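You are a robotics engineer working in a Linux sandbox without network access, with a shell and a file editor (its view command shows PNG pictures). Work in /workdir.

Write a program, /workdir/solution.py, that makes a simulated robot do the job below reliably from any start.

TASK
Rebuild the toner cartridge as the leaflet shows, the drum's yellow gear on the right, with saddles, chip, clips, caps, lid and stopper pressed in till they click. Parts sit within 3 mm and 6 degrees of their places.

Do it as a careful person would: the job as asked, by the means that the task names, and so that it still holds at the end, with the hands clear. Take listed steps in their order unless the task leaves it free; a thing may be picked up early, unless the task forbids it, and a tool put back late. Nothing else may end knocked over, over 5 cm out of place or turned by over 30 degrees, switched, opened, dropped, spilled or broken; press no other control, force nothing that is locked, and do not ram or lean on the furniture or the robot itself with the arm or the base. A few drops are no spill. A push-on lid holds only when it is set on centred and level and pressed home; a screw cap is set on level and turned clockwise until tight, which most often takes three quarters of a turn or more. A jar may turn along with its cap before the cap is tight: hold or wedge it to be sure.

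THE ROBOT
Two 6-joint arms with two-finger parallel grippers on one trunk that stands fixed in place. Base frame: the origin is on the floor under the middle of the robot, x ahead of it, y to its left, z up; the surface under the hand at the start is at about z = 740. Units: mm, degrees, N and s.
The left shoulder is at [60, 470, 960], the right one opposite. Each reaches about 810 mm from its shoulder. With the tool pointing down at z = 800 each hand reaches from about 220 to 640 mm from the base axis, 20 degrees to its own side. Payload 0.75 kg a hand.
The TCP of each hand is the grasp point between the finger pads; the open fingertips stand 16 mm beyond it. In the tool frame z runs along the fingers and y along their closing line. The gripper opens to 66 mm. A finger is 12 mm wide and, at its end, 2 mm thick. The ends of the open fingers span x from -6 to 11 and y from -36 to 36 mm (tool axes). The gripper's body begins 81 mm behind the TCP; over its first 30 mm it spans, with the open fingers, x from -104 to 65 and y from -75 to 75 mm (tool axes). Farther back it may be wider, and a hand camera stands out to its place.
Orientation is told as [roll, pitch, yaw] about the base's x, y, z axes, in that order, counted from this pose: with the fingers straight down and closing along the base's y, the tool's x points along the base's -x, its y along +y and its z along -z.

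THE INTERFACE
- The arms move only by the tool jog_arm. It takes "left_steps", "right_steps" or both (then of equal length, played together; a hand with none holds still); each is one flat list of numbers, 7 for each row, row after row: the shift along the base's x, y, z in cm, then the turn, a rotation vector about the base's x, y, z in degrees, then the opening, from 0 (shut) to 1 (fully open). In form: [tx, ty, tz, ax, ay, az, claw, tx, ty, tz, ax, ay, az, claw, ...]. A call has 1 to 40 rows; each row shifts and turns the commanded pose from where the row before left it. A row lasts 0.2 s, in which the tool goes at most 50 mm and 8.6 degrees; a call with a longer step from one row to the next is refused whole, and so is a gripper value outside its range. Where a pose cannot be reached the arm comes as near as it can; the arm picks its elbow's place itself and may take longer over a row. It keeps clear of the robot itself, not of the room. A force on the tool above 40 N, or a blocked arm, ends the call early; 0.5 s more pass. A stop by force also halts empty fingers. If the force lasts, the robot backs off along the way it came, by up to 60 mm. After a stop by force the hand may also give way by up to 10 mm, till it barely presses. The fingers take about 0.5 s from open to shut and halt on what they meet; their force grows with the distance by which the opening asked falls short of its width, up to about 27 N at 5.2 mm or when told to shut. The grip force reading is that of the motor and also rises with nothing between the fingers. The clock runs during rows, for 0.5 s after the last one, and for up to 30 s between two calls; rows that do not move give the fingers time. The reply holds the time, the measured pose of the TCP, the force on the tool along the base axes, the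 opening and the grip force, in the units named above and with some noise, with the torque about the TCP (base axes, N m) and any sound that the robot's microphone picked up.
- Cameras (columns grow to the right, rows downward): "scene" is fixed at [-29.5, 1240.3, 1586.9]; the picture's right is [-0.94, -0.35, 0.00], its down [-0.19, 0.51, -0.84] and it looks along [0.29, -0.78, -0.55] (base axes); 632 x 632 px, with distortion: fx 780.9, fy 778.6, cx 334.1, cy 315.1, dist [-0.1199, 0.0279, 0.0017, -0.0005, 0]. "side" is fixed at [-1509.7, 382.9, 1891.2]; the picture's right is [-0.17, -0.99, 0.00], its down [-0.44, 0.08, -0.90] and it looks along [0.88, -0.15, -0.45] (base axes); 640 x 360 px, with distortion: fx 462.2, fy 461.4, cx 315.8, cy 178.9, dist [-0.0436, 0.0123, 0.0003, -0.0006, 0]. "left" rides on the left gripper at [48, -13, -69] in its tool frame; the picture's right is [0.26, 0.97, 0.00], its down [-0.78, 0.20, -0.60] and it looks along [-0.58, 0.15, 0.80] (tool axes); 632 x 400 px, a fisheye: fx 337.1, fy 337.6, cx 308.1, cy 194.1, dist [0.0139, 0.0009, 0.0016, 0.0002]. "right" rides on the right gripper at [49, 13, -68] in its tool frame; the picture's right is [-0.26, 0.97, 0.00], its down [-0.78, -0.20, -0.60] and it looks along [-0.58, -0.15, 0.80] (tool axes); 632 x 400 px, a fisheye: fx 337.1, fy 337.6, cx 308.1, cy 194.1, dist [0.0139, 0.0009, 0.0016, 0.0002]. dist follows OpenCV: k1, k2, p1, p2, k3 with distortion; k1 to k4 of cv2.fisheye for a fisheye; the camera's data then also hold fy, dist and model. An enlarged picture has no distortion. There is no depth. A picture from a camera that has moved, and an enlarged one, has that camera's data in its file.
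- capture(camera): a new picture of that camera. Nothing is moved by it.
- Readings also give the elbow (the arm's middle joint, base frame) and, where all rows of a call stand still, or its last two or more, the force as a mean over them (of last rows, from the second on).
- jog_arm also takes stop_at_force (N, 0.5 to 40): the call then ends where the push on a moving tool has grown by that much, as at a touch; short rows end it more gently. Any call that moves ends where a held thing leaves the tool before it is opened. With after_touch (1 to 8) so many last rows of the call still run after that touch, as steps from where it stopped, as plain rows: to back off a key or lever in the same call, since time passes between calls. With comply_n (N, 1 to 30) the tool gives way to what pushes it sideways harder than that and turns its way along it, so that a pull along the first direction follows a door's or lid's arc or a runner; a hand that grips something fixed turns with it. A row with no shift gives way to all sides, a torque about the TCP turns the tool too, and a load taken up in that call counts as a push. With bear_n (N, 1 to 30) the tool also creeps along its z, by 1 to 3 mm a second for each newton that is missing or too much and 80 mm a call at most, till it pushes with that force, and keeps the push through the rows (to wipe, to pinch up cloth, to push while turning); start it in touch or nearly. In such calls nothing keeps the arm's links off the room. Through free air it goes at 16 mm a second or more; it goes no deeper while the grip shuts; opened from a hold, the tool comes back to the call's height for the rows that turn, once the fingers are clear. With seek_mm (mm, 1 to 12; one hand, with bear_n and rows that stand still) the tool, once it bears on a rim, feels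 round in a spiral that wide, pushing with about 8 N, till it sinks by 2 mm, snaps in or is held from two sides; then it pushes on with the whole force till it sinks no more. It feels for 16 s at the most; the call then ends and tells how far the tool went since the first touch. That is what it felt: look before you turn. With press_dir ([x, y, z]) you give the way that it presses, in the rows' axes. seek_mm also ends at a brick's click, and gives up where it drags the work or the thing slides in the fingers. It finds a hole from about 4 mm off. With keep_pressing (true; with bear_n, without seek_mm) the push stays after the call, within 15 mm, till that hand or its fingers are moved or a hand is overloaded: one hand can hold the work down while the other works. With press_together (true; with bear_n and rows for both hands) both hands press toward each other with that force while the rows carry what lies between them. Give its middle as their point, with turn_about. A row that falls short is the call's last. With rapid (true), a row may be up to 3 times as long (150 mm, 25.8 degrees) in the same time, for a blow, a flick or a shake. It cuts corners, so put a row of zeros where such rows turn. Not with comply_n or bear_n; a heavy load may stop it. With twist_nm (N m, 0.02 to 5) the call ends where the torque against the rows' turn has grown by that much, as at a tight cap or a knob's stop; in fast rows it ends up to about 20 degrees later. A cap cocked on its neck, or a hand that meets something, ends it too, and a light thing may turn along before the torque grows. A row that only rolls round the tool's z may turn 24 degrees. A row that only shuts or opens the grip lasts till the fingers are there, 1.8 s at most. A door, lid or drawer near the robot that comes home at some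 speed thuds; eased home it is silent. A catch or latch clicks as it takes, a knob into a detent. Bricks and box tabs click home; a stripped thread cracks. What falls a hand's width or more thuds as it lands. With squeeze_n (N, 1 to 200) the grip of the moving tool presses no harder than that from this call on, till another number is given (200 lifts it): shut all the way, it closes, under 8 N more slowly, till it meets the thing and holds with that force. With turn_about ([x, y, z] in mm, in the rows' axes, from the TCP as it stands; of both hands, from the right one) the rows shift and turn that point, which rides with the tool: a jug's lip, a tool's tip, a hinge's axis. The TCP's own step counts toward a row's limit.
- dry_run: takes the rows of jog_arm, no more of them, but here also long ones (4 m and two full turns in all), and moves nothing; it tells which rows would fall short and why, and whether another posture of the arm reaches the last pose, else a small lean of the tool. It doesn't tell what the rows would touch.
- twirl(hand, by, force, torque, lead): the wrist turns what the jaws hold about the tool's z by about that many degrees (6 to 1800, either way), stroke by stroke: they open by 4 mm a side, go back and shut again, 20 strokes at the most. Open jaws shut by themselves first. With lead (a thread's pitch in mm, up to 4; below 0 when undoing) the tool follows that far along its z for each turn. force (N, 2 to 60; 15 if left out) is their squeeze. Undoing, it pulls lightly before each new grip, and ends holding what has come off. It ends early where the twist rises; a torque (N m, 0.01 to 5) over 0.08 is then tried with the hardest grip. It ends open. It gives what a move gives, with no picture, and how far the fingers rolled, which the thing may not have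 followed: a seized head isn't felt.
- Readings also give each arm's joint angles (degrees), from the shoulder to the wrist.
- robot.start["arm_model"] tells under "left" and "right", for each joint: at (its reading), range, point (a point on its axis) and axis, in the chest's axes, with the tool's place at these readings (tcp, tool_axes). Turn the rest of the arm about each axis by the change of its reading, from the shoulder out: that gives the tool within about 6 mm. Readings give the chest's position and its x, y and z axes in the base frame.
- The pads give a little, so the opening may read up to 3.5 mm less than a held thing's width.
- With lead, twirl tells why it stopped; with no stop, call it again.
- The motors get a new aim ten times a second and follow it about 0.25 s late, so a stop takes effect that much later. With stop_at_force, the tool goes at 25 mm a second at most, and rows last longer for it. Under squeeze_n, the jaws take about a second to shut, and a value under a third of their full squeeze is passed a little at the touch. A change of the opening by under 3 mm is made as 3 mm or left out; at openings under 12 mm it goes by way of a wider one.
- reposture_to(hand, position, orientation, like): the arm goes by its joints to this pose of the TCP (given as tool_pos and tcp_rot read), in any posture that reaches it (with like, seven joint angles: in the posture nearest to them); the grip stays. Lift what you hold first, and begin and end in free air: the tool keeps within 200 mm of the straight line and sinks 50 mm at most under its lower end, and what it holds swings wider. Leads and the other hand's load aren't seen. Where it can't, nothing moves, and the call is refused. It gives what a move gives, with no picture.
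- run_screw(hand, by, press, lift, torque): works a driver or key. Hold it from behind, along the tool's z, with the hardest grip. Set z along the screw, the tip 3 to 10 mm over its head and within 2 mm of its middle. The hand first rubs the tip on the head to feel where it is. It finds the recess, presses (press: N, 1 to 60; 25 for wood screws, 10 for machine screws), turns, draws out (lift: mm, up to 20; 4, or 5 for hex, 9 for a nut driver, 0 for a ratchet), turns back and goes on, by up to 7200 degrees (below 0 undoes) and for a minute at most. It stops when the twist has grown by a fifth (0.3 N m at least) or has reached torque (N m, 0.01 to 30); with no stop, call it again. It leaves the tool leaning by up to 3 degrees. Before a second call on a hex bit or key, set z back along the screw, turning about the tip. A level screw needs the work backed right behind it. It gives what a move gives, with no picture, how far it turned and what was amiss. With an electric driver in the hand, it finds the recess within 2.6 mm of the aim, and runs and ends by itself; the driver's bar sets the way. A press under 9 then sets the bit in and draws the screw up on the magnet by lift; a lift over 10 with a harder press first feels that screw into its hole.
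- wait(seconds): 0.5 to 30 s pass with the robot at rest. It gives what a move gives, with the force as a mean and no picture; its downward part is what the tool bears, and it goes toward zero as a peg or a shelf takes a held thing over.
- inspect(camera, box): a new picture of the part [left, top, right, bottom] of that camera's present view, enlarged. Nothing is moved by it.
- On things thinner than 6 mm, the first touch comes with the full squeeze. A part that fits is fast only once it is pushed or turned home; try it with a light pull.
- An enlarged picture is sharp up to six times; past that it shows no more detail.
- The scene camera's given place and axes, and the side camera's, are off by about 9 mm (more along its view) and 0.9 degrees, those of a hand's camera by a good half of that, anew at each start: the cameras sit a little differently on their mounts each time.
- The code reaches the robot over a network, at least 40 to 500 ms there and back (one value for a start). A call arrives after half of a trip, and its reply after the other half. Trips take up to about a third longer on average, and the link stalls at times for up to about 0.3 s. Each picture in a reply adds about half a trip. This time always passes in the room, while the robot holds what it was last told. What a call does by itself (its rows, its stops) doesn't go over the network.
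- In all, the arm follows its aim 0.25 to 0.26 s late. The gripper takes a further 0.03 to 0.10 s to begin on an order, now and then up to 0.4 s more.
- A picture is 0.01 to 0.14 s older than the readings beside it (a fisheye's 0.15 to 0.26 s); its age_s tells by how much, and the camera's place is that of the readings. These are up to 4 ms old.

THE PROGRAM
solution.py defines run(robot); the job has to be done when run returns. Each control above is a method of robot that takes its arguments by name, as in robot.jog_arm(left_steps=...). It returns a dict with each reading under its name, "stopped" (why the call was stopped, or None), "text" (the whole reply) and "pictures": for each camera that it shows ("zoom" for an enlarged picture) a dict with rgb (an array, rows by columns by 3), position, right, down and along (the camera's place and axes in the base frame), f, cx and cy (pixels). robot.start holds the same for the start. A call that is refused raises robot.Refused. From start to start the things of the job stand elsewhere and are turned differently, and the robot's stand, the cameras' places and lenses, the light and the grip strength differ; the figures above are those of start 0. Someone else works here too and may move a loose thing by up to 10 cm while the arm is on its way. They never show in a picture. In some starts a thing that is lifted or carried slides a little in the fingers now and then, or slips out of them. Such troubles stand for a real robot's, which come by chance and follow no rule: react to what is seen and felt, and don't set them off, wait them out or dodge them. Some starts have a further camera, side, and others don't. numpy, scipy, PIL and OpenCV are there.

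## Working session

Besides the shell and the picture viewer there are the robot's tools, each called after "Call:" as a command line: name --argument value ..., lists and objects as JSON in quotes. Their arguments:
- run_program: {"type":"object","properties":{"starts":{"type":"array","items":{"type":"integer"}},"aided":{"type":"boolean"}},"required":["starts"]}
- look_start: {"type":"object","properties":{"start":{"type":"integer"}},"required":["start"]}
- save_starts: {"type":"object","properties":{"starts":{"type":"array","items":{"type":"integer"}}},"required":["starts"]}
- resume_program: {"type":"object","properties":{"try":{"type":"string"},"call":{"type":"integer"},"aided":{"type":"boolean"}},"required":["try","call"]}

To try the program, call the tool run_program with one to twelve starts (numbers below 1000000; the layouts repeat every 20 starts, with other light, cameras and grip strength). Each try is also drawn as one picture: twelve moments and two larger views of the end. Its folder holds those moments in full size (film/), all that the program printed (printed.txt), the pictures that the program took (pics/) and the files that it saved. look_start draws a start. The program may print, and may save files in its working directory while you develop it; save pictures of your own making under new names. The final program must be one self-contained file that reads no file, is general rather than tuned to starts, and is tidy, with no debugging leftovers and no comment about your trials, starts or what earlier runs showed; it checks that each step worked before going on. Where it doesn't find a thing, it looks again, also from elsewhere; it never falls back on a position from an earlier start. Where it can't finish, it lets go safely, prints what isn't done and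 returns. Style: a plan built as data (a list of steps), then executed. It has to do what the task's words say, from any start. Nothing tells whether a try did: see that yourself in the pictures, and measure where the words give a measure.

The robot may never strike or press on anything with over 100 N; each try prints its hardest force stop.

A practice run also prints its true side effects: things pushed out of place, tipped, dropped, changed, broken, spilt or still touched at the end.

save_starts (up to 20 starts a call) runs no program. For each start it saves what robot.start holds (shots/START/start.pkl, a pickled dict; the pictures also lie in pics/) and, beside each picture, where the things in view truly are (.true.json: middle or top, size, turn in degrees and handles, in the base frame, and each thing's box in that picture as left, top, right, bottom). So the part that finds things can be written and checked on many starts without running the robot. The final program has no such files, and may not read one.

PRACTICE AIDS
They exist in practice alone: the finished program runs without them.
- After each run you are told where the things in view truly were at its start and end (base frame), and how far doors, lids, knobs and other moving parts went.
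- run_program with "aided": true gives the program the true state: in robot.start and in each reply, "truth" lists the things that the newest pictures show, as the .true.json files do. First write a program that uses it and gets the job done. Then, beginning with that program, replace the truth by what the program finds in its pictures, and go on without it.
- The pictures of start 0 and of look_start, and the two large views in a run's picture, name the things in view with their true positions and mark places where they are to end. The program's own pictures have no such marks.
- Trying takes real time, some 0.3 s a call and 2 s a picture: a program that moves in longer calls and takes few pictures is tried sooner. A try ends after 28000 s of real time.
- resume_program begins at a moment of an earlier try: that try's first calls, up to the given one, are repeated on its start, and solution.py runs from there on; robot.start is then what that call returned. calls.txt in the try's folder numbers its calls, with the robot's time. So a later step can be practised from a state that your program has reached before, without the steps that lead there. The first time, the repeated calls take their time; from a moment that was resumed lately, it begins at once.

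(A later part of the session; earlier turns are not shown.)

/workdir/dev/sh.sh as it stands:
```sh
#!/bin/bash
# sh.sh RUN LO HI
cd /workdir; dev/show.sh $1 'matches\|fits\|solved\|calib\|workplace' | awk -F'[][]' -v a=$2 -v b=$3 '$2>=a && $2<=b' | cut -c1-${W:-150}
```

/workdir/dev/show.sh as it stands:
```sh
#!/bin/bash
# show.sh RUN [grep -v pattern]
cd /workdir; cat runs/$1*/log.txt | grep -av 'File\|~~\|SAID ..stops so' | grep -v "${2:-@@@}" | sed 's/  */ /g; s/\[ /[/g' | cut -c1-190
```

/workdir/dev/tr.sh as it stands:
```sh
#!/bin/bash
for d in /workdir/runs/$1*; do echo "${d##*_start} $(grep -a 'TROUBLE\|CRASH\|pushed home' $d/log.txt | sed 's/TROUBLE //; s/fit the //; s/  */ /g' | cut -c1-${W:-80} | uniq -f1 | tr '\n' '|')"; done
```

Call:
run_program --starts '[73,74,75,76,77,79,80,81,82,98]'

```text
start 73: the program ran to its end; ended at 3038 s after 980 calls; force stops 0; side effects: none; picture: runs/046_start73/film.png
truly, at the start (base frame, mm): cartridge shell middle [501.0, -24.0, 763.0], turned -91.0 degrees; charge roller middle [453.0, 276.0, 762.0], turned -85.0 degrees; toner auger middle [505.0, 281.0, 763.0], turned -85.0 degrees; developer roller middle [557.0, 285.0, 763.0], turned -85.0 degrees; imaging drum middle [609.0, 290.0, 768.0], turned -85.0 degrees; drum wiper middle [380.0, -372.0, 746.0], turned 78.0 degrees; drum cover middle [618.0, -240.0, 745.0], turned -88.0 degrees; white roller saddle middle [283.0, 87.0, 746.0], turned 4.0 degrees; wiper clip middle [382.0, -100.0, 746.0], turned -101.0 degrees; bearing cap middle [323.0, 128.0, 746.0], turned 93.0 degrees; blue roller saddle middle [427.0, 135.0, 746.0], turned -101.0 degrees; wiper clip middle [390.0, -196.0, 746.0], turned -16.0 degrees; bearing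 cap middle [306.0, -41.0, 746.0], turned -128.0 degrees; counter chip middle [393.0, 33.0, 744.0], turned 166.0 degrees; hopper lid middle [463.0, -343.0, 750.0], turned -90.0 degrees; hopper stopper middle [353.0, -195.0, 750.0], turned 95.0 degrees
truly, at the end (base frame, mm): cartridge shell middle [402.0, -6.0, 763.0], turned -91.0 degrees; charge roller middle [383.0, -6.0, 756.0], turned 89.0 degrees; toner auger middle [450.0, -6.0, 756.0], turned 89.0 degrees; developer roller middle [415.0, -7.0, 767.0], turned 89.0 degrees; imaging drum middle [394.0, -5.0, 772.0], turned -91.0 degrees; drum wiper middle [368.0, -5.0, 776.0], turned -91.0 degrees; drum cover middle [403.0, -5.0, 790.0], turned -91.0 degrees; wiper clip middle [362.0, -117.0, 779.0], turned 178.0 degrees; bearing cap middle [405.0, 122.0, 790.0], turned 89.0 degrees; blue roller saddle middle [382.0, -113.0, 751.0], turned 89.0 degrees; wiper clip middle [365.0, 107.0, 779.0], turned -169.0 degrees; bearing cap middle [401.0, -133.0, 790.0], turned -91.0 degrees; counter chip middle [343.0, 65.0, 755.0], turned 90.0 degrees; hopper lid middle [450.0, -6.0, 777.0], turned -91.0 degrees; hopper stopper middle [449.0, -91.0, 781.0], turned -1.0 degrees; roller rest middle [527.0, 283.0, 754.0], turned -85.0 degrees
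The cartridge is rebuilt.

start 74: the program ran to its end; ended at 3165 s after 987 calls; force stops 0; side effects: none; picture: runs/046_start74/film.png
truly, at the start (base frame, mm): cartridge shell middle [559.0, 19.0, 763.0], turned -70.0 degrees; charge roller middle [493.0, 311.0, 762.0], turned -74.0 degrees; toner auger middle [543.0, 325.0, 763.0], turned -74.0 degrees; developer roller middle [593.0, 339.0, 763.0], turned -74.0 degrees; imaging drum middle [643.0, 353.0, 768.0], turned -74.0 degrees; drum wiper middle [425.0, -326.0, 746.0], turned -88.0 degrees; drum cover middle [629.0, -349.0, 745.0], turned -97.0 degrees; white roller saddle middle [421.0, 148.0, 747.0], turned -99.0 degrees; wiper clip middle [409.0, 20.0, 746.0], turned -57.0 degrees; bearing cap middle [345.0, 23.0, 746.0], turned 125.0 degrees; blue roller saddle middle [390.0, 105.0, 746.0], turned -43.0 degrees; wiper clip middle [400.0, -145.0, 746.0], turned 7.0 degrees; bearing cap middle [333.0, -159.0, 746.0], turned 111.0 degrees; counter chip middle [402.0, -25.0, 751.0], turned -77.0 degrees; hopper lid middle [509.0, -358.0, 750.0], turned 76.0 degrees; hopper stopper middle [357.0, -290.0, 750.0], turned 24.0 degrees
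truly, at the end (base frame, mm): cartridge shell middle [409.0, 7.0, 763.0], turned -88.0 degrees; charge roller middle [390.0, 7.0, 756.0], turned 92.0 degrees; toner auger middle [458.0, 8.0, 756.0], turned 92.0 degrees; developer roller middle [423.0, 6.0, 767.0], turned -88.0 degrees; imaging drum middle [402.0, 6.0, 772.0], turned -88.0 degrees; drum wiper middle [375.0, 6.0, 776.0], turned -88.0 degrees; drum cover middle [411.0, 7.0, 790.0], turned -88.0 degrees; white roller saddle middle [387.0, 114.0, 751.0], turned 92.0 degrees; wiper clip middle [374.0, -106.0, 779.0], turned -133.0 degrees; bearing cap middle [414.0, -121.0, 790.0], turned -89.0 degrees; blue roller saddle middle [394.0, -102.0, 751.0], turned 92.0 degrees; wiper clip middle [367.0, 117.0, 779.0], turned 165.0 degrees; bearing cap middle [406.0, 134.0, 790.0], turned -88.0 degrees; counter chip middle [348.0, 75.0, 755.0], turned 91.0 degrees; hopper lid middle [458.0, 8.0, 777.0], turned -88.0 degrees; hopper stopper middle [460.0, -77.0, 781.0], turned -163.0 degrees
The cartridge is rebuilt.

start 75: the program ran to its end; ended at 3293 s after 971 calls; force stops 0; side effects: none; picture: runs/046_start75/film.png
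truly, at the start (base frame, mm): cartridge shell middle [532.0, 31.0, 763.0], turned -78.0 degrees; charge roller middle [398.0, 347.0, 762.0], turned -88.0 degrees; toner auger middle [450.0, 348.0, 763.0], turned -88.0 degrees; developer roller middle [502.0, 350.0, 763.0], turned -88.0 degrees; imaging drum middle [554.0, 351.0, 768.0], turned -88.0 degrees; drum wiper middle [401.0, -198.0, 746.0], turned 88.0 degrees; drum cover middle [614.0, -370.0, 745.0], turned 91.0 degrees; white roller saddle middle [382.0, 150.0, 746.0], turned -145.0 degrees; wiper clip middle [312.0, -38.0, 746.0], turned -30.0 degrees; bearing cap middle [329.0, 123.0, 746.0], turned 24.0 degrees; blue roller saddle middle [395.0, 102.0, 747.0], turned -71.0 degrees; wiper clip middle [358.0, -211.0, 746.0], turned -165.0 degrees; bearing cap middle [321.0, 40.0, 746.0], turned -20.0 degrees; counter chip middle [393.0, 34.0, 744.0], turned -5.0 degrees; hopper lid middle [460.0, -260.0, 750.0], turned -90.0 degrees; hopper stopper middle [289.0, -103.0, 750.0], turned -9.0 degrees
truly, at the end (base frame, mm): cartridge shell middle [398.0, 22.0, 763.0], turned -89.0 degrees; charge roller middle [379.0, 22.0, 756.0], turned 91.0 degrees; toner auger middle [447.0, 23.0, 756.0], turned 90.0 degrees; developer roller middle [411.0, 21.0, 767.0], turned -89.0 degrees; imaging drum middle [390.0, 22.0, 772.0], turned -89.0 degrees; drum wiper middle [364.0, 22.0, 776.0], turned -89.0 degrees; drum cover middle [399.0, 23.0, 790.0], turned 91.0 degrees; white roller saddle middle [378.0, 130.0, 751.0], turned -89.0 degrees; wiper clip middle [358.0, 134.0, 779.0], turned -151.0 degrees; bearing cap middle [398.0, 150.0, 790.0], turned -90.0 degrees; blue roller saddle middle [380.0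, -86.0, 751.0], turned 91.0 degrees; wiper clip middle [360.0, -90.0, 779.0], turned 124.0 degrees; bearing cap middle [400.0, -105.0, 790.0], turned -90.0 degrees; counter chip middle [338.0, 92.0, 755.0], turned -89.0 degrees; hopper lid middle [446.0, 23.0, 777.0], turned -89.0 degrees; hopper stopper middle [447.0, -62.0, 781.0], turned -134.0 degrees
The cartridge is rebuilt.

start 76: the program ran to its end; ended at 2945 s after 861 calls; force stops 0; side effects: none; picture: runs/046_start76/film.png
truly, at the start (base frame, mm): cartridge shell middle [452.0, 20.0, 763.0], turned -91.0 degrees; charge roller middle [311.0, 276.0, 762.0], turned -71.0 degrees; toner auger middle [360.0, 292.0, 763.0], turned -71.0 degrees; developer roller middle [409.0, 309.0, 763.0], turned -71.0 degrees; imaging drum middle [459.0, 326.0, 768.0], turned -71.0 degrees; drum wiper middle [341.0, -397.0, 746.0], turned 29.0 degrees; drum cover middle [503.0, -320.0, 745.0], turned -90.0 degrees; white roller saddle middle [307.0, 114.0, 746.0], turned 85.0 degrees; wiper clip middle [423.0, -208.0, 746.0], turned 97.0 degrees; bearing cap middle [318.0, -42.0, 746.0], turned 168.0 degrees; blue roller saddle middle [332.0, 46.0, 746.0], turned -117.0 degrees; wiper clip middle [345.0, -162.0, 746.0], turned 109.0 degrees; bearing cap middle [258.0, -93.0, 750.0], turned -28.0 degrees; counter chip middle [262.0, -16.0, 744.0], turned 178.0 degrees; hopper lid middle [574.0, -284.0, 750.0], turned 87.0 degrees; hopper stopper middle [335.0, -242.0, 750.0], turned -112.0 degrees
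truly, at the end (base frame, mm): cartridge shell middle [400.0, -7.0, 763.0], turned -90.0 degrees; charge roller middle [382.0, -8.0, 756.0], turned 90.0 degrees; toner auger middle [449.0, -7.0, 756.0], turned 90.0 degrees; developer roller middle [414.0, -7.0, 767.0], turned 90.0 degrees; imaging drum middle [393.0, -7.0, 772.0], turned -90.0 degrees; drum wiper middle [366.0, -7.0, 776.0], turned -90.0 degrees; drum cover middle [402.0, -6.0, 790.0], turned 90.0 degrees; wiper clip middle [362.0, 105.0, 779.0], turned -2.0 degrees; bearing cap middle [401.0, 121.0, 790.0], turned -90.0 degrees; blue roller saddle middle [382.0, -115.0, 751.0], turned 90.0 degrees; wiper clip middle [362.0, -119.0, 779.0], turned 29.0 degrees; bearing cap middle [401.0, -134.0, 790.0], turned 90.0 degrees; counter chip middle [341.0, 63.0, 755.0], turned 90.0 degrees; hopper lid middle [449.0, -7.0, 777.0], turned -90.0 degrees; hopper stopper middle [449.0, -92.0, 781.0], turned 123.0 degrees; roller rest middle [385.0, 301.0, 754.0], turned -71.0 degrees
The cartridge is rebuilt.

start 77: the program ran to its end; ended at 1886 s after 559 calls; force stops 0; side effects: none; picture: runs/046_start77/film.png
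truly, at the start (base frame, mm): cartridge shell middle [498.0, 72.0, 763.0], turned -90.0 degrees; charge roller middle [426.0, 400.0, 762.0], turned -97.0 degrees; toner auger middle [477.0, 394.0, 763.0], turned -97.0 degrees; developer roller middle [529.0, 388.0, 763.0], turned -97.0 degrees; imaging drum middle [581.0, 382.0, 768.0], turned -97.0 degrees; drum wiper middle [371.0, -252.0, 746.0], turned -91.0 degrees; drum cover middle [636.0, -259.0, 745.0], turned -98.0 degrees; white roller saddle middle [318.0, 171.0, 746.0], turned 168.0 degrees; wiper clip middle [407.0, -47.0, 746.0], turned -172.0 degrees; bearing cap middle [295.0, 93.0, 746.0], turned -167.0 degrees; blue roller saddle middle [360.0, 77.0, 746.0], turned -126.0 degrees; wiper clip middle [404.0, 18.0, 746.0], turned -93.0 degrees; bearing cap middle [280.0, 11.0, 746.0], turned 151.0 degrees; counter chip middle [398.0, 73.0, 751.0], turned -82.0 degrees; hopper lid middle [454.0, -240.0, 750.0], turned 79.0 degrees; hopper stopper middle [323.0, -79.0, 750.0], turned -31.0 degrees
truly, at the end (base frame, mm): cartridge shell middle [395.0, 39.0, 763.0], turned -90.0 degrees; charge roller middle [377.0, 38.0, 756.0], turned -90.0 degrees; toner auger middle [475.0, 394.0, 763.0], turned -97.0 degrees; developer roller middle [409.0, 39.0, 767.0], turned -90.0 degrees; imaging drum middle [387.0, 39.0, 772.0], turned -90.0 degrees; drum wiper middle [371.0, -252.0, 746.0], turned -91.0 degrees; drum cover middle [636.0, -259.0, 745.0], turned -98.0 degrees; white roller saddle middle [376.0, 147.0, 751.0], turned -90.0 degrees; wiper clip middle [305.0, -28.0, 746.0], turned -174.0 degrees; bearing cap middle [295.0, 93.0, 746.0], turned -167.0 degrees; blue roller saddle middle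 [378.0, -69.0, 751.0], turned 91.0 degrees; wiper clip middle [366.0, 225.0, 746.0], turned 135.0 degrees; bearing cap middle [280.0, 11.0, 746.0], turned 151.0 degrees; counter chip middle [335.0, 109.0, 756.0], turned 91.0 degrees; hopper lid middle [454.0, -240.0, 750.0], turned 79.0 degrees; hopper stopper middle [298.0, -161.0, 750.0], turned -28.0 degrees
Not done: fit the auger, fit the lid, fit the wiper, fit the stopper, fit the cap, fit the cap, fit

start 79: the program ran to its end; ended at 1649 s after 490 calls; force stops 0; side effects: none; picture: runs/046_start79/film.png
truly, at the start (base frame, mm): cartridge shell middle [530.0, 81.0, 763.0], turned -89.0 degrees; charge roller middle [375.0, 441.0, 762.0], turned -111.0 degrees; toner auger middle [423.0, 423.0, 763.0], turned -111.0 degrees; developer roller middle [472.0, 405.0, 763.0], turned -111.0 degrees; imaging drum middle [521.0, 386.0, 768.0], turned -111.0 degrees; drum wiper middle [362.0, -248.0, 746.0], turned -66.0 degrees; drum cover middle [601.0, -204.0, 745.0], turned -96.0 degrees; white roller saddle middle [305.0, 141.0, 746.0], turned -94.0 degrees; wiper clip middle [436.0, 85.0, 746.0], turned 160.0 degrees; bearing cap middle [397.0, 186.0, 746.0], turned 90.0 degrees; blue roller saddle middle [431.0, 222.0, 746.0], turned -97.0 degrees; wiper clip middle [345.0, -67.0, 746.0], turned 76.0 degrees; bearing cap middle [289.0, 7.0, 750.0], turned 28.0 degrees; counter chip middle [335.0, 74.0, 744.0], turned -18.0 degrees; hopper lid middle [478.0, -247.0, 750.0], turned 84.0 degrees; hopper stopper middle [351.0, -23.0, 750.0], turned -8.0 degrees
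truly, at the end (base frame, mm): cartridge shell middle [397.0, 30.0, 763.0], turned -90.0 degrees; charge roller middle [376.0, 441.0, 762.0], turned -111.0 degrees; toner auger middle [423.0, 423.0, 763.0], turned -111.0 degrees; developer roller middle [471.0, 405.0, 763.0], turned -111.0 degrees; imaging drum middle [522.0, 386.0, 768.0], turned -111.0 degrees; drum wiper middle [362.0, -248.0, 746.0], turned -66.0 degrees; drum cover middle [601.0, -204.0, 745.0], turned -96.0 degrees; white roller saddle middle [378.0, 138.0, 751.0], turned -89.0 degrees; wiper clip middle [363.0, 228.0, 746.0], turned 166.0 degrees; bearing cap middle [274.0, 74.0, 746.0], turned 0.0 degrees; blue roller saddle middle [379.0, -78.0, 751.0], turned 90.0 degrees; wiper clip middle [305.0, -58.0, 746.0], turned 38.0 degrees; bearing cap middle [289.0, 7.0, 750.0], turned 28.0 degrees; counter chip middle [337.0, 100.0, 755.0], turned -90.0 degrees; hopper lid middle [478.0, -247.0, 750.0], turned 84.0 degrees; hopper stopper middle [380.0, -149.0, 750.0], turned -44.0 degrees
Not done: fit the charge roller, fit the developer roller, fit the drum, fit the auger, fit the lid,

start 80: the program ran to its end; ended at 3152 s after 988 calls; force stops 0; side effects: none; picture: runs/046_start80/film.png
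truly, at the start (base frame, mm): cartridge shell middle [531.0, 76.0, 763.0], turned -92.0 degrees; charge roller middle [326.0, 401.0, 762.0], turned -108.0 degrees; toner auger middle [375.0, 385.0, 763.0], turned -108.0 degrees; developer roller middle [425.0, 369.0, 763.0], turned -108.0 degrees; imaging drum middle [577.0, 350.0, 752.0], turned 63.0 degrees; drum wiper middle [333.0, -227.0, 746.0], turned 117.0 degrees; drum cover middle [602.0, -261.0, 745.0], turned 91.0 degrees; white roller saddle middle [333.0, 179.0, 746.0], turned -5.0 degrees; wiper clip middle [405.0, 7.0, 746.0], turned -111.0 degrees; bearing cap middle [306.0, 88.0, 746.0], turned 177.0 degrees; blue roller saddle middle [407.0, 72.0, 746.0], turned -114.0 degrees; wiper clip middle [271.0, -43.0, 746.0], turned -69.0 degrees; bearing cap middle [294.0, 15.0, 746.0], turned -168.0 degrees; counter chip middle [406.0, 145.0, 744.0], turned 63.0 degrees; hopper lid middle [494.0, -241.0, 750.0], turned -86.0 degrees; hopper stopper middle [363.0, 7.0, 750.0], turned 155.0 degrees
truly, at the end (base frame, mm): cartridge shell middle [385.0, 23.0, 763.0], turned -90.0 degrees; charge roller middle [366.0, 22.0, 756.0], turned -90.0 degrees; toner auger middle [434.0, 23.0, 756.0], turned -90.0 degrees; developer roller middle [398.0, 23.0, 767.0], turned 90.0 degrees; imaging drum middle [378.0, 22.0, 772.0], turned -90.0 degrees; drum wiper middle [351.0, 23.0, 776.0], turned -90.0 degrees; drum cover middle [387.0, 23.0, 790.0], turned 90.0 degrees; wiper clip middle [347.0, -90.0, 779.0], turned -11.0 degrees; bearing cap middle [386.0, 150.0, 790.0], turned 90.0 degrees; blue roller saddle middle [367.0, -86.0, 751.0], turned 90.0 degrees; wiper clip middle [346.0, 134.0, 779.0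], turned -136.0 degrees; bearing cap middle [387.0, -105.0, 790.0], turned -90.0 degrees; counter chip middle [325.0, 92.0, 755.0], turned 91.0 degrees; hopper lid middle [434.0, 23.0, 777.0], turned -90.0 degrees; hopper stopper middle [434.0, -62.0, 781.0], turned 59.0 degrees; roller rest middle [401.0, 377.0, 754.0], turned -108.0 degrees
The cartridge is rebuilt.

start 81: the program ran to its end; ended at 3213 s after 991 calls; force stops 0; side effects: none; picture: runs/046_start81/film.png
truly, at the start (base frame, mm): cartridge shell middle [498.0, -10.0, 763.0], turned -89.0 degrees; charge roller middle [386.0, 292.0, 762.0], turned -82.0 degrees; toner auger middle [438.0, 299.0, 763.0], turned -82.0 degrees; developer roller middle [490.0, 306.0, 763.0], turned -82.0 degrees; imaging drum middle [541.0, 313.0, 768.0], turned -82.0 degrees; drum wiper middle [330.0, -389.0, 746.0], turned -79.0 degrees; drum cover middle [593.0, -389.0, 745.0], turned -127.0 degrees; white roller saddle middle [337.0, 136.0, 746.0], turned 143.0 degrees; wiper clip middle [398.0, -5.0, 746.0], turned -85.0 degrees; bearing cap middle [215.0, 45.0, 746.0], turned 151.0 degrees; blue roller saddle middle [305.0, -9.0, 746.0], turned 21.0 degrees; wiper clip middle [233.0, -78.0, 746.0], turned 22.0 degrees; bearing cap middle [318.0, -149.0, 746.0], turned -71.0 degrees; counter chip middle [359.0, 77.0, 744.0], turned 129.0 degrees; hopper lid middle [410.0, -310.0, 750.0], turned -90.0 degrees; hopper stopper middle [387.0, -133.0, 750.0], turned 106.0 degrees
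truly, at the end (base frame, mm): cartridge shell middle [393.0, -2.0, 763.0], turned -92.0 degrees; charge roller middle [374.0, -1.0, 756.0], turned 88.0 degrees; toner auger middle [441.0, -4.0, 756.0], turned 88.0 degrees; developer roller middle [406.0, -1.0, 767.0], turned 88.0 degrees; imaging drum middle [386.0, -2.0, 772.0], turned -92.0 degrees; drum wiper middle [359.0, 0.0, 776.0], turned -92.0 degrees; drum cover middle [394.0, -1.0, 790.0], turned -92.0 degrees; white roller saddle middle [377.0, 107.0, 751.0], turned -92.0 degrees; wiper clip middle [351.0, -113.0, 779.0], turned -167.0 degrees; bearing cap middle [391.0, -129.0, 790.0], turned -91.0 degrees; blue roller saddle middle [372.0, -109.0, 751.0], turned 88.0 degrees; wiper clip middle [358.0, 111.0, 779.0], turned -114.0 degrees; bearing cap middle [398.0, 126.0, 790.0], turned -92.0 degrees; counter chip middle [335.0, 70.0, 755.0], turned -92.0 degrees; hopper lid middle [442.0, -3.0, 777.0], turned -92.0 degrees; hopper stopper middle [439.0, -88.0, 781.0], turned 13.0 degrees
calibrate the arms on the shell: the shell has been moved
The cartridge is rebuilt.

start 82: the program ran to its end; ended at 3026 s after 959 calls; force stops 0; side effects: none; picture: runs/046_start82/film.png
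truly, at the start (base frame, mm): cartridge shell middle [539.0, -137.0, 763.0], turned -107.0 degrees; charge roller middle [437.0, 168.0, 762.0], turned -83.0 degrees; toner auger middle [489.0, 174.0, 763.0], turned -83.0 degrees; developer roller middle [540.0, 180.0, 763.0], turned -83.0 degrees; imaging drum middle [635.0, 256.0, 752.0], turned -58.0 degrees; drum wiper middle [327.0, -387.0, 746.0], turned 87.0 degrees; drum cover middle [659.0, -421.0, 745.0], turned 28.0 degrees; white roller saddle middle [331.0, 6.0, 746.0], turned 166.0 degrees; wiper clip middle [352.0, -107.0, 746.0], turned 167.0 degrees; bearing cap middle [311.0, -93.0, 746.0], turned -7.0 degrees; blue roller saddle middle [401.0, -32.0, 747.0], turned -80.0 degrees; wiper clip middle [392.0, -230.0, 746.0], turned 140.0 degrees; bearing cap middle [340.0, -163.0, 746.0], turned -7.0 degrees; counter chip middle [395.0, -87.0, 744.0], turned 68.0 degrees; hopper lid middle [446.0, -470.0, 750.0], turned -83.0 degrees; hopper stopper middle [379.0, -360.0, 750.0], turned -96.0 degrees
truly, at the end (base frame, mm): cartridge shell middle [394.0, -91.0, 763.0], turned -91.0 degrees; charge roller middle [375.0, -90.0, 756.0], turned 89.0 degrees; toner auger middle [442.0, -92.0, 756.0], turned -91.0 degrees; developer roller middle [407.0, -92.0, 767.0], turned -91.0 degrees; imaging drum middle [386.0, -91.0, 772.0], turned -91.0 degrees; drum wiper middle [360.0, -90.0, 776.0], turned -91.0 degrees; drum cover middle [395.0, -91.0, 790.0], turned 89.0 degrees; white roller saddle middle [378.0, 17.0, 751.0], turned -92.0 degrees; wiper clip middle [358.0, 22.0, 779.0], turned 151.0 degrees; bearing cap middle [391.0, -219.0, 790.0], turned -92.0 degrees; blue roller saddle middle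 [373.0, -199.0, 751.0], turned 89.0 degrees; wiper clip middle [352.0, -202.0, 779.0], turned 61.0 degrees; bearing cap middle [398.0, 36.0, 790.0], turned 89.0 degrees; counter chip middle [336.0, -20.0, 755.0], turned -92.0 degrees; hopper lid middle [442.0, -93.0, 777.0], turned -92.0 degrees; hopper stopper middle [440.0, -177.0, 781.0], turned 178.0 degrees
The cartridge is rebuilt.

start 98: the program ran to its end; ended at 3592 s after 1005 calls; force stops 0; side effects: none; picture: runs/046_start98/film.png
truly, at the start (base frame, mm): cartridge shell middle [578.0, -10.0, 763.0], turned 97.0 degrees; charge roller middle [413.0, 284.0, 762.0], turned -69.0 degrees; toner auger middle [461.0, 303.0, 763.0], turned -69.0 degrees; developer roller middle [510.0, 321.0, 763.0], turned -69.0 degrees; imaging drum middle [585.0, 409.0, 756.0], turned 92.0 degrees; drum wiper middle [421.0, -351.0, 746.0], turned -106.0 degrees; drum cover middle [626.0, -325.0, 745.0], turned -97.0 degrees; white roller saddle middle [330.0, 134.0, 746.0], turned 129.0 degrees; wiper clip middle [333.0, -100.0, 746.0], turned -159.0 degrees; bearing cap middle [357.0, 75.0, 746.0], turned 171.0 degrees; blue roller saddle middle [469.0, 127.0, 746.0], turned -118.0 degrees; wiper clip middle [431.0, -134.0, 746.0], turned 37.0 degrees; bearing cap middle [384.0, 3.0, 746.0], turned -75.0 degrees; counter chip middle [443.0, -80.0, 744.0], turned 52.0 degrees; hopper lid middle [505.0, -317.0, 750.0], turned -89.0 degrees; hopper stopper middle [324.0, -189.0, 750.0], turned -30.0 degrees
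truly, at the end (base frame, mm): cartridge shell middle [389.0, -2.0, 763.0], turned 90.0 degrees; charge roller middle [407.0, -1.0, 756.0], turned 90.0 degrees; toner auger middle [340.0, -2.0, 756.0], turned -90.0 degrees; developer roller middle [375.0, -2.0, 767.0], turned 90.0 degrees; imaging drum middle [397.0, -2.0, 772.0], turned 90.0 degrees; drum wiper middle [423.0, -2.0, 776.0], turned 90.0 degrees; drum cover middle [388.0, -1.0, 790.0], turned -90.0 degrees; white roller saddle middle [408.0, -110.0, 751.0], turned 90.0 degrees; wiper clip middle [428.0, -114.0, 779.0], turned -20.0 degrees; bearing cap middle [388.0, -130.0, 790.0], turned 90.0 degrees; blue roller saddle middle [407.0, 106.0, 751.0], turned -90.0 degrees; wiper clip middle [427.0, 110.0, 779.0], turned -89.0 degrees; bearing cap middle [388.0, 125.0, 790.0], turned -89.0 degrees; counter chip middle [449.0, -72.0, 755.0], turned -89.0 degrees; hopper lid middle [340.0, -2.0, 777.0], turned 90.0 degrees; hopper stopper middle [340.0, 83.0, 781.0], turned -151.0 degrees
The cartridge is rebuilt.
```

```bash
cd /workdir; W=110 dev/tr.sh 046; python3 dev/presses.py 046
```

```text
73 
74 [758] pushed home cap True [ 2.01 -1.09 0.27]|[800] clip: the clip is not where it was|
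75 
76 
77 [190] chip: the stopper is not where it was|[525] auger: no grasp takes the auger from where it lies to its place|[559] Not done: auger, fit the lid, fit the wiper, fit the stopper, fit the cap, fit the cap, fit the clip, fi|
79 [451] charge roller: the left arm was stopped: stopped in row 10 (left hand): the held thing left the tool; th|[462] charge roller: no grasp takes the charge roller from where it lies to its place|[490] Not done: charge roller, fit the developer roller, fit the drum, fit the auger, fit the lid, fit the wip|
80 [416] pushed home blue saddle True [1.28 1.3 5.72]|
81 [31] calibrate the arms on the shell: the shell has been moved|[736] cap: the cap is not where it was|
82 [325] white saddle: the white saddle is not where it was|
98 
   no click blue saddle 046/80[386] [-0.31 -0.22] 2.6 1.0 0.9 -0.2 -0.5 -0.6 -1.9 -2.1
   no click blue saddle 046/82[429] [-0.31  0.06] 3.04 1.8 1.8 0.9 0.8 0.9 0.9
blue saddle 8 xy [-0.15 -0.11] [0.26 0.39] down [1.2 2.1 3.4] 4:[0.9 1.1 1.1] 8:[0.8 0.9 1. ] 12:[0.4 0.7 0.7] 16:[-0.3 -0.2 -0.2]
cap 16 xy [-0.01 -0.12] [0.35 0.46] down [2.7 4.  6. ] 4:[1.2 1.6 1.8] 8:[0.3 1.2 1.6] 12:[0.1 0.4 0.6]
chip 10 xy [0.17 0.16] [0.7  0.53] down [6.7 7.2 7.9] 4:[6.1 6.8 6.9] 8:[4.5 5.7 5.9] 12:[0.3 1.6 3.6] 16:[0.1 0.1 0.1]
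clip 16 xy [0.21 0.29] [0.41 0.29] down [5.  6.  9.4] 4:[2.6 4.2 5. ] 8:[1.6 1.9 2.3] 12:[0.5 1.  1.2] 16:[0. 0. 0.]
lid 8 xy [-0.1   0.41] [0.2  0.61] down [1.4 3.4 4.4] 4:[1.3 1.5 1.6] 8:[1.  1.3 1.3] 12:[1.  1.2 1.4] 16:[0.9 1.2 1.4]
   no click stopper 046/81[704] [-1.07  1.28] 5.92 5.9 6.0
stopper 8 xy [-0.11  0.18] [0.38 0.4 ] down [1.8 3.4 5.1] 4:[1.3 1.8 1.9] 8:[1.2 1.7 1.7] 12:[1.1 1.6 1.6] 16:[1.  1.5 1.6]
white saddle 10 xy [0.37 0.06] [0.35 0.36] down [1.4 3.1 4.4] 4:[1.2 1.3 1.8] 8:[1.  1.2 1.5] 12:[0.8 1.1 1.1] 16:[-0.2  0.1  0.1]
```

```bash
cd /workdir; W=190 dev/sh.sh 046_start77 490 560 | head -50; echo; W=190 dev/sh.sh 046_start79 430 490 | head -60
```

```text
[490] close in 0.88 [1.43 -0.04 0.88]
[491] gripped 22.8 24 [1.61 -0.02 0.58 -0.06 -0.28 0.2 ]
[494] in hand drum 0.86 [1.12 0.29 -0.22 -0.1 -0.56 0.4 ] 22.8 True
[498] shell [0.08 -0.24 -0.89 0.18 0.08 -0.37]
[498] in hand drum 0.81 [-0.15 -0.33 -2.24 -0.11 1.06 -0.26] 22.8 True
[498] joint 0.64 0.81 [0.1 -0.15 -0.97 0.28 0.11 -0.31]
[501] observer True 0.5 [0.62]
[505] shell [0.38 0.06 0.55 0.06 -0.11 0.31] [-0.36 0.69 0.37 -0.12 -0.07 0.08]
[505] in hand drum 0.73 [0.29 0.18 0.7 -0.05 -0.53 0.03] 22.8 True
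[505] joint 0.68 0.77 [0.22 0.19 0.8 0.11 -0.18 0.48]
[508] approach 3 0.69
[509] down (0, 0) [0.54 0.13 5.56 0.54 -0.55 5.08]
[514] shell [0.09 -0.16 0.06 0.07 0. -0.02] [-0.55 0.64 -0.13 -0.25 -0.01 -0.34]
[514] in hand drum 0.81 [-0.41 -0.05 0.29 -0.27 -0.07 -0.07] 22.8 True
[514] joint 0.65 0.82 [0.04 -0.12 0.17 0.03 -0.04 0.02]
[514] rests [1.18 0.22 4.74 1.18 -0.17 5.1 ]
[522] shell [-0.1 0.47 -0.09 0.03 -0.05 -0.05] [-0.4 0.51 -0.32 -0.22 -0.01 -0.4 ]
[522] joint 0.67 0.89 [0.29 0.24 -0.4 -0.07 -0.03 -0.16]
[522] seated 0.89 [1. -0.56 -0.43 1. -0.43 -0.22]
[525] find shell 0.6 [-0.4 0.32 -0.44 0.44 -0.29 -0.01]
[525] STATE 8
[525] STEP 8 fit the auger
[525] TROUBLE fit the auger: no grasp takes the auger from where it lies to its place
[527] STEP 8 fit the auger
[529] find shell 0.6 [-0. -0.37 -0.59 0.3 -0.27 -0.03]
[529] TROUBLE fit the auger: no grasp takes the auger from where it lies to its place
[531] STEP 8 fit the auger
[533] find shell 0.59 [-0.02 -0.11 -0.5 0.42 -0.31 0.04]
[533] TROUBLE fit the auger: no grasp takes the auger from where it lies to its place
[535] STEP 8 fit the auger
[537] find shell 0.61 [0.12 -0.11 -0.61 0.38 -0.25 -0.01]
[537] TROUBLE fit the auger: no grasp takes the auger from where it lies to its place
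[539] STEP 8 fit the auger
[541] find shell 0.62 [0.26 0.21 -0.65 0.32 -0.35 0.01]
[541] TROUBLE fit the auger: no grasp takes the auger from where it lies to its place
[543] STEP 8 fit the auger
[545] find shell 0.6 [-0.41 0.16 -0.6 0.51 -0.19 0.01]
[545] TROUBLE fit the auger: no grasp takes the auger from where it lies to its place
[547] STEP 8 fit the auger
[549] find shell 0.59 [-0.07 0.48 -0.62 0.52 -0.28 0.08]
[549] TROUBLE fit the auger: no grasp takes the auger from where it lies to its place
[551] STEP 8 fit the auger
[553] find shell 0.62 [0.09 -0.41 -0.53 0.52 -0.31 -0.11]
[553] TROUBLE fit the auger: no grasp takes the auger from where it lies to its place
[555] STEP 17 draw the hands back
[559] STATE 18
[559] TROUBLE Not done: fit the auger, fit the lid, fit the wiper, fit the stopper, fit the cap, fit the cap, fit the clip, fit the clip, fit the cover, draw the hands back.
[559] cpu 125.06

[432] approach 7 0.5
[433] down (0, 0) [-0.27 0.13 3.23 -0.27 0.13 3.23]
[434] press 4 [-0.45 0.07 -2.36] [-2. 2.1 5.4] 13.1
[435] press 8 [-0.14 -0.34 -2.54] [-3.9 6.4 13.7] 13.1
[436] SAID ['heard: snap']
[436] press 12 [0.22 -0.61 -3.4 ] [-4.3 7.5 16.4] 13.1
[436] pressed True [0.35 0.32 -0.16 0.35 0.32 -0.16]
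[443] find shell 0.66 [-1. -0.35 -0.08 -0.13 -0.19 -0.37]
[443] STATE 5
[443] STEP 5 fit the charge roller
[443] plan charge roller 0.02 L(373,440,up2)0°w12=0.0 L(377,29,up2)0°w12=0.0
[446] last look charge roller 1.35 [-0.59 1.18 -0.22 0.01 -0. 0.01]
[446] take charge roller left 24 [-0.59 1.18 -0.22 0.01 -0. 0.01]
[448] approach 2 0.76
[449] close in 0.79 [1.04 0.06 0.79]
[450] gripped 10.9 12 [0.1 0.1 0.7 0.3 0.15 0.38]
[451] SAID ['stopped in row 10 (left hand): the held thing left the tool; the commanded pose is now the measured one']
[451] TROUBLE fit the charge roller: the left arm was stopped: stopped in row 10 (left hand): the held thing left the tool; the commanded pose is now the measured one
[457] STEP 5 fit the charge roller
[460] find shell 0.66 [0.05 0.18 0.08 -0.03 -0.2 -0.01]
[462] recognise charge roller 1.29 1.29 [371.4 455.03 746. ] [0. -0. 1.] 69
[462] TROUBLE fit the charge roller: no grasp takes the charge roller from where it lies to its place
[464] STEP 5 fit the charge roller
[466] find shell 0.64 [-0.44 -0.28 -0.14 -0.11 -0.14 0.05]
[466] TROUBLE fit the charge roller: no grasp takes the charge roller from where it lies to its place
[468] STEP 5 fit the charge roller
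[470] find shell 0.65 [-0.24 -0.16 -0.18 -0.07 -0.1 -0.02]
[470] TROUBLE fit the charge roller: no grasp takes the charge roller from where it lies to its place
[472] STEP 5 fit the charge roller
[474] find shell 0.66 [0.33 0.07 0.02 -0.06 -0.11 -0.02]
[474] TROUBLE fit the charge roller: no grasp takes the charge roller from where it lies to its place
[476] STEP 5 fit the charge roller
[478] find shell 0.66 [-0.15 0.09 0.01 -0.08 -0.13 0.06]
[478] TROUBLE fit the charge roller: no grasp takes the charge roller from where it lies to its place
[480] STEP 5 fit the charge roller
[482] find shell 0.65 [0.22 0.32 0.04 -0.03 -0.1 -0.11]
[482] TROUBLE fit the charge roller: no grasp takes the charge roller from where it lies to its place
[484] STEP 5 fit the charge roller
[486] find shell 0.66 [-0.14 -0.15 -0.42 -0.09 -0.08 0.1 ]
[486] TROUBLE fit the charge roller: no grasp takes the charge roller from where it lies to its place
[488] STEP 17 draw the hands back
[490] STATE 18
[490] TROUBLE Not done: fit the charge roller, fit the developer roller, fit the drum, fit the auger, fit the lid, fit the wiper, fit the stopper, fit the cap, fit the cap, fit the clip, fit
[490] cpu 88.01
```

```bash
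cd /workdir; cat dev/src/75_planner.py
```

```text
# ---------------------------------------------------------------- choosing how to take a thing and where to leave it

PLAY, BACK, LIFT = 7.0, 45.0, 50.0
TRANSFER_COST = 1.5

Grasps = namedtuple('Grasps', 'poses tips widths costs')
# An arm takes a thing at one pose and leaves it at another; grasp is the tool's pose in the thing's frame.
Transfer = namedtuple('Transfer', 'arm grasp width start end final')


@cache
def grasps_of(kind):
    """All the ways to hold a kind of thing: poses and fingertip corners by symmetry and grasp."""
    poses, widths, costs = [], [], []
    angles = 7.5 * (np.arange(-6, 7) if kind.long else np.arange(48))
    for (middle, closing, width), angle, (depth, shallow) in product(kind.grips, angles, ((0, 0.5), (2, 0.25), (4.5, 0.05), (8, 0))):
        tip = shift(middle) @ turn(Z * 90 * closing[0]) @ turn(Y * (180 + angle)) @ shift(Z * depth)
        for pose in tip @ TWICE @ shift(-3, 0, -16):
            if (depth > 2 or not kind.long) and not touches(fingers(pose @ shift(Z * 1.2), width + 1), [Body(kind.solid, np.eye(4))]):
                poses.append(pose)
                widths.append(width)
                costs.append(shallow + (middle[0] / 70) ** 2 + 0.2 * (width != kind.grips[0][2]))
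    corners = np.array([[(x, k * (width + PLAY) / 2, 16, 1) for x in (-1.8, 7.8) for k in (-1, 1)] for width in widths])
    poses = kind.same[:, None] @ np.array(poses)
    return Grasps(poses, poses[..., :3, :] @ corners.transpose(0, 2, 1), widths, np.array(costs))


def cramped(arm, tool, gap):
    """Whether the robot would hold the hand back from that pose, to keep it off its own platform."""
    return touches(arm.bodies(arm.solve(tool), gap), [PLATFORM], 20)


class Stand:
    """A pose at which a thing may be taken or left, and what each hold (an arm and a grasp) costs there."""

    def __init__(self, arms, kind, pose, around, tight=False, detour=0.0):
        self.arms, self.pose, self.around, self.tight = arms, pose, around, tight
        self.grasps, self.checked = grasps_of(kind), set()
        up = pose[2, :3]
        lean = np.degrees(np.arccos(np.clip(-self.grasps.poses[..., :3, 2] @ up, -1, 1)))
        usable = (lean < 56) & ((up @ self.grasps.tips).min(-1) + pose[2, 3] > TABLE + 1.2)
        tools = pose @ self.grasps.poses[usable]
        glance = np.degrees(np.arccos(np.clip(tools[:, 2, :3] @ (0.47, 0, -0.88), -1, 1)))
        awkward = (1.0 if tight else 0.6) * ((lean[usable] / 45) ** 2 + np.maximum(glance / 35 - 1.2, 0) ** 2)
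        self.costs = np.full((len(arms), *usable.shape), np.inf, 'f4')
        for arm, costs in zip(arms, self.costs):
            strains = arm.strain(np.array([tools, shift(Z * LIFT) @ tools, tools @ shift(-Z * BACK)]))
            costs[usable] = awkward + (1, 0.2, 0.2) @ strains
        self.costs += self.grasps.costs + detour / 2000
        self.best = self.costs.min(1).ravel()

    def shun(self, transfers):
        """Make holds dear that are like those of these transfers."""
        for transfer in transfers:
            apart = np.linalg.norm((self.grasps.poses - transfer.grasp) / (1, 1, 1, 30), axis=(-2, -1)).min(0)
            self.costs[self.arms.index(transfer.arm)] += np.exp(-(apart / 0.6) ** 2)
        self.best = self.costs.min(1).ravel()

    def choice(self, hold):
        """The indices of the arm, the best symmetry and the grasp."""
        k, g = divmod(hold, len(self.grasps.widths))
        return k, self.costs[k, :, g].argmin(), g

    def confirm(self, hold):
        """Whether the hand has room for that hold. If it has none, or little to spare, the choice is struck out or made dear."""
        choice = k, s, g = self.choice(hold)
        if choice in self.checked:
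            return True
        self.checked.add(choice)
        arm, tool, width = self.arms[k], self.pose @ self.grasps.poses[s, g], self.grasps.widths[g]
        play, near = (2, 0.3) if self.tight else (PLAY, 1)
        close = shift(-Z * 1.5 * self.tight) @ tool, tool @ shift(-Z * 12), shift(Z * 12) @ tool
        far = tool @ shift(-Z * BACK), shift(Z * LIFT) @ tool

        def crowded(poses, margin):
            return any(touches(arm.bodies(arm.solve(pose), width + play), self.around, margin) for pose in poses)

        extra = np.inf if crowded(close + far, near) else 3 * crowded(far, 8)
        if extra < np.inf and self.tight:
            extra += 4 * cramped(arm, shift(-Z * 25) @ tool, width) + 0.8 * touches(fingers(tool @ shift(Z * 3), width + 4), self.around)
            extra += 0.3 * sum(touches(fingers(shift(Z * margin) @ tool, width + 6), self.around, margin) for margin in (2, 4))
        elif extra < np.inf:
            extra += 1.2 * cramped(arm, tool, width + 12)
        self.costs[choice] += extra
        self.best[hold] = self.costs[k, :, g].min()
        return not extra

    def easiest(self):
        """The cost of the best hold."""
        while self.best.min() < np.inf:
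            if self.confirm(self.best.argmin()):
                break
        return self.best.min()


def cheapest_chain(start, spots, end, direct):
    """The cost and the (stand, hold) pairs of the best way from start to end, over two spots at most."""
    table = np.array([spot.best for spot in spots])
    while True:
        onward, links = [end.best], []
        for _ in range(2 if spots else 0):
            take = table + onward[-1]
            leave = table + (take.min(1) + TRANSFER_COST)[:, None]
            onward.append(leave.min(0))
            links.append((leave, take))
        totals = start.best + np.array(onward)
        totals[0] += 0 if direct else np.inf
        stops, hold = np.unravel_index(totals.argmin(), totals.shape)
        if totals.min() == np.inf:
            return np.inf, []
        chain, visited = [(start, hold)], []
        for leave, take in links[:stops][::-1]:
            k = leave[:, hold].argmin()
            chain += [(spots[k], hold), (spots[k], take[k].argmin())]
            hold = take[k].argmin()
            visited.append(k)
        chain.append((end, hold))
        if all(stand.confirm(hold) for stand, hold in chain[::-1]):
            return totals.min(), chain
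        for k in visited:
            table[k] = spots[k].best


class Planner(Senses):
    """The rig, able to work out how a thing gets to its place."""

    def workplace(self):
        """Where the shell should stand for both arms to reach all of it; as it is, if that is nearly as good.
        A shell that faces away has its saddles at the far side, and so belongs nearer."""
        def cost(place):
            track = self.track(place)
            ends = [self.rack, *(part for part in self.parts if part.kind.long and not part.fitted)]
            return (((place[0, 3] - depth) / 16) ** 2 + (place[1, 3] / 50) ** 2
                    + sum(20 if part is self.rack else 4 for part in ends if touches([part.body], track, 8)))

        pose = self.shell.pose
        facing = 90 * np.sign(heading(pose[:, 0]))
        depth = max(405, self.edge + 125) - 38 * (facing > 0)
        best = min((shift(depth + x, y, TABLE) @ turn(Z * facing) for x in (-10, 0, 10, 20) for y in range(-110, 111, 10)), key=cost)
        return pose if cost(pose) + ((heading(pose[:, 0]) - facing) / 10) ** 2 < cost(best) + 2 else best

    def track(self, place):
        """The room that the shell sweeps on its way to a place."""
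        step = step_between(self.shell.pose, place)
        return [Body(FOOTPRINT, nudge(self.shell.pose, step * share)) for share in np.linspace(0, 1, 4)]

    def spots(self, part):
        """Poses on the free table at which a part may be put down."""
        kind, around = part.kind, self.things([part]) + self.background + self.track(self.place)
        cells = np.array([(x, y, TABLE + 3) for x in np.arange(self.edge + 28, 600, 15) for y in range(-480, 481, 15)
                          if np.hypot(x - 60, abs(y) - 470) < 680])
        room = np.min([solid.depth(apply(inv(pose), cells)) for solid, pose, _ in around], 0)
        chosen = []
        for k in np.argsort(-np.minimum(room, 40) + np.abs(cells[:, 1]) / 20):
            if room[k] > 28 and len(chosen) < 30 and all(np.linalg.norm(cells[k] - other) > 50 for other in chosen):
                chosen.append(cells[k])
        rests = kind.rests[:1 if kind.long else 2]
        poses = [shift(*cell[:2], 0) @ pose for cell in chosen for rest in rests for pose in kind.turnings(rest, 22.5)]
        return [pose for pose in poses if bounds(part.solid, pose)[:, 0].min() > self.edge + 10
                and not touches([Body(part.solid, pose)], around, 15)]

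    def next_transfer(self, part, direct=True):
        """The first transfer on the best way from where a part lies to its seat."""
        kind, shell = part.kind, self.place
        around = self.obstacles([part])
        start = Stand(self.arms, kind, part.pose, around, tight=touches([part.body], [Body(FOOTPRINT, self.shell.pose)]))
        end = Stand(self.arms, kind, shift(Z * part.drop) @ shell @ part.seat, around if direct else FURNITURE + [Body(self.shell.solid, shell)], tight=True)
        for stand in (start, end):
            stand.shun(part.failed)
        cost, chain = cheapest_chain(start, [], end, direct)
        if cost > TRANSFER_COST + 1:
            spots = [Stand(self.arms, kind, pose, around, detour=sum(np.linalg.norm((pose - s.pose)[:2, 3]) for s in (start, end)))
                     for pose in self.spots(part)]
            cost, chain = cheapest_chain(start, spots, end, direct)
        if not chain:
            raise Trouble('no grasp takes the %s from where it lies to its place' % kind.name)
        LOG('plan', kind.name, cost, ' '.join('%s(%d,%d,up%d)%d°w%d=%.1f' % ('LR'[s.choice(h)[0]], *s.pose[:2, 3], np.abs(s.pose[2, :3]).argmax(), round(np.degrees(np.arccos(min(1, -(s.pose @ s.grasps.poses[s.choice(h)[1:]])[2, 2])))), s.grasps.widths[s.choice(h)[2]], s.best[h]) for s, h in chain))
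        return self.transfer_of(kind, chain)

    def transfer_of(self, kind, chain):
        (start, hold), (end, _) = chain[:2]
        (k, s, g), (_, t, _) = start.choice(hold), end.choice(hold)
        grasp = start.grasps.poses[s, g]
        pose = end.pose @ kind.same[t] @ inv(kind.same[s])
        return Transfer(self.arms[k], grasp, start.grasps.widths[g], start.pose, pose, len(chain) == 2)
```

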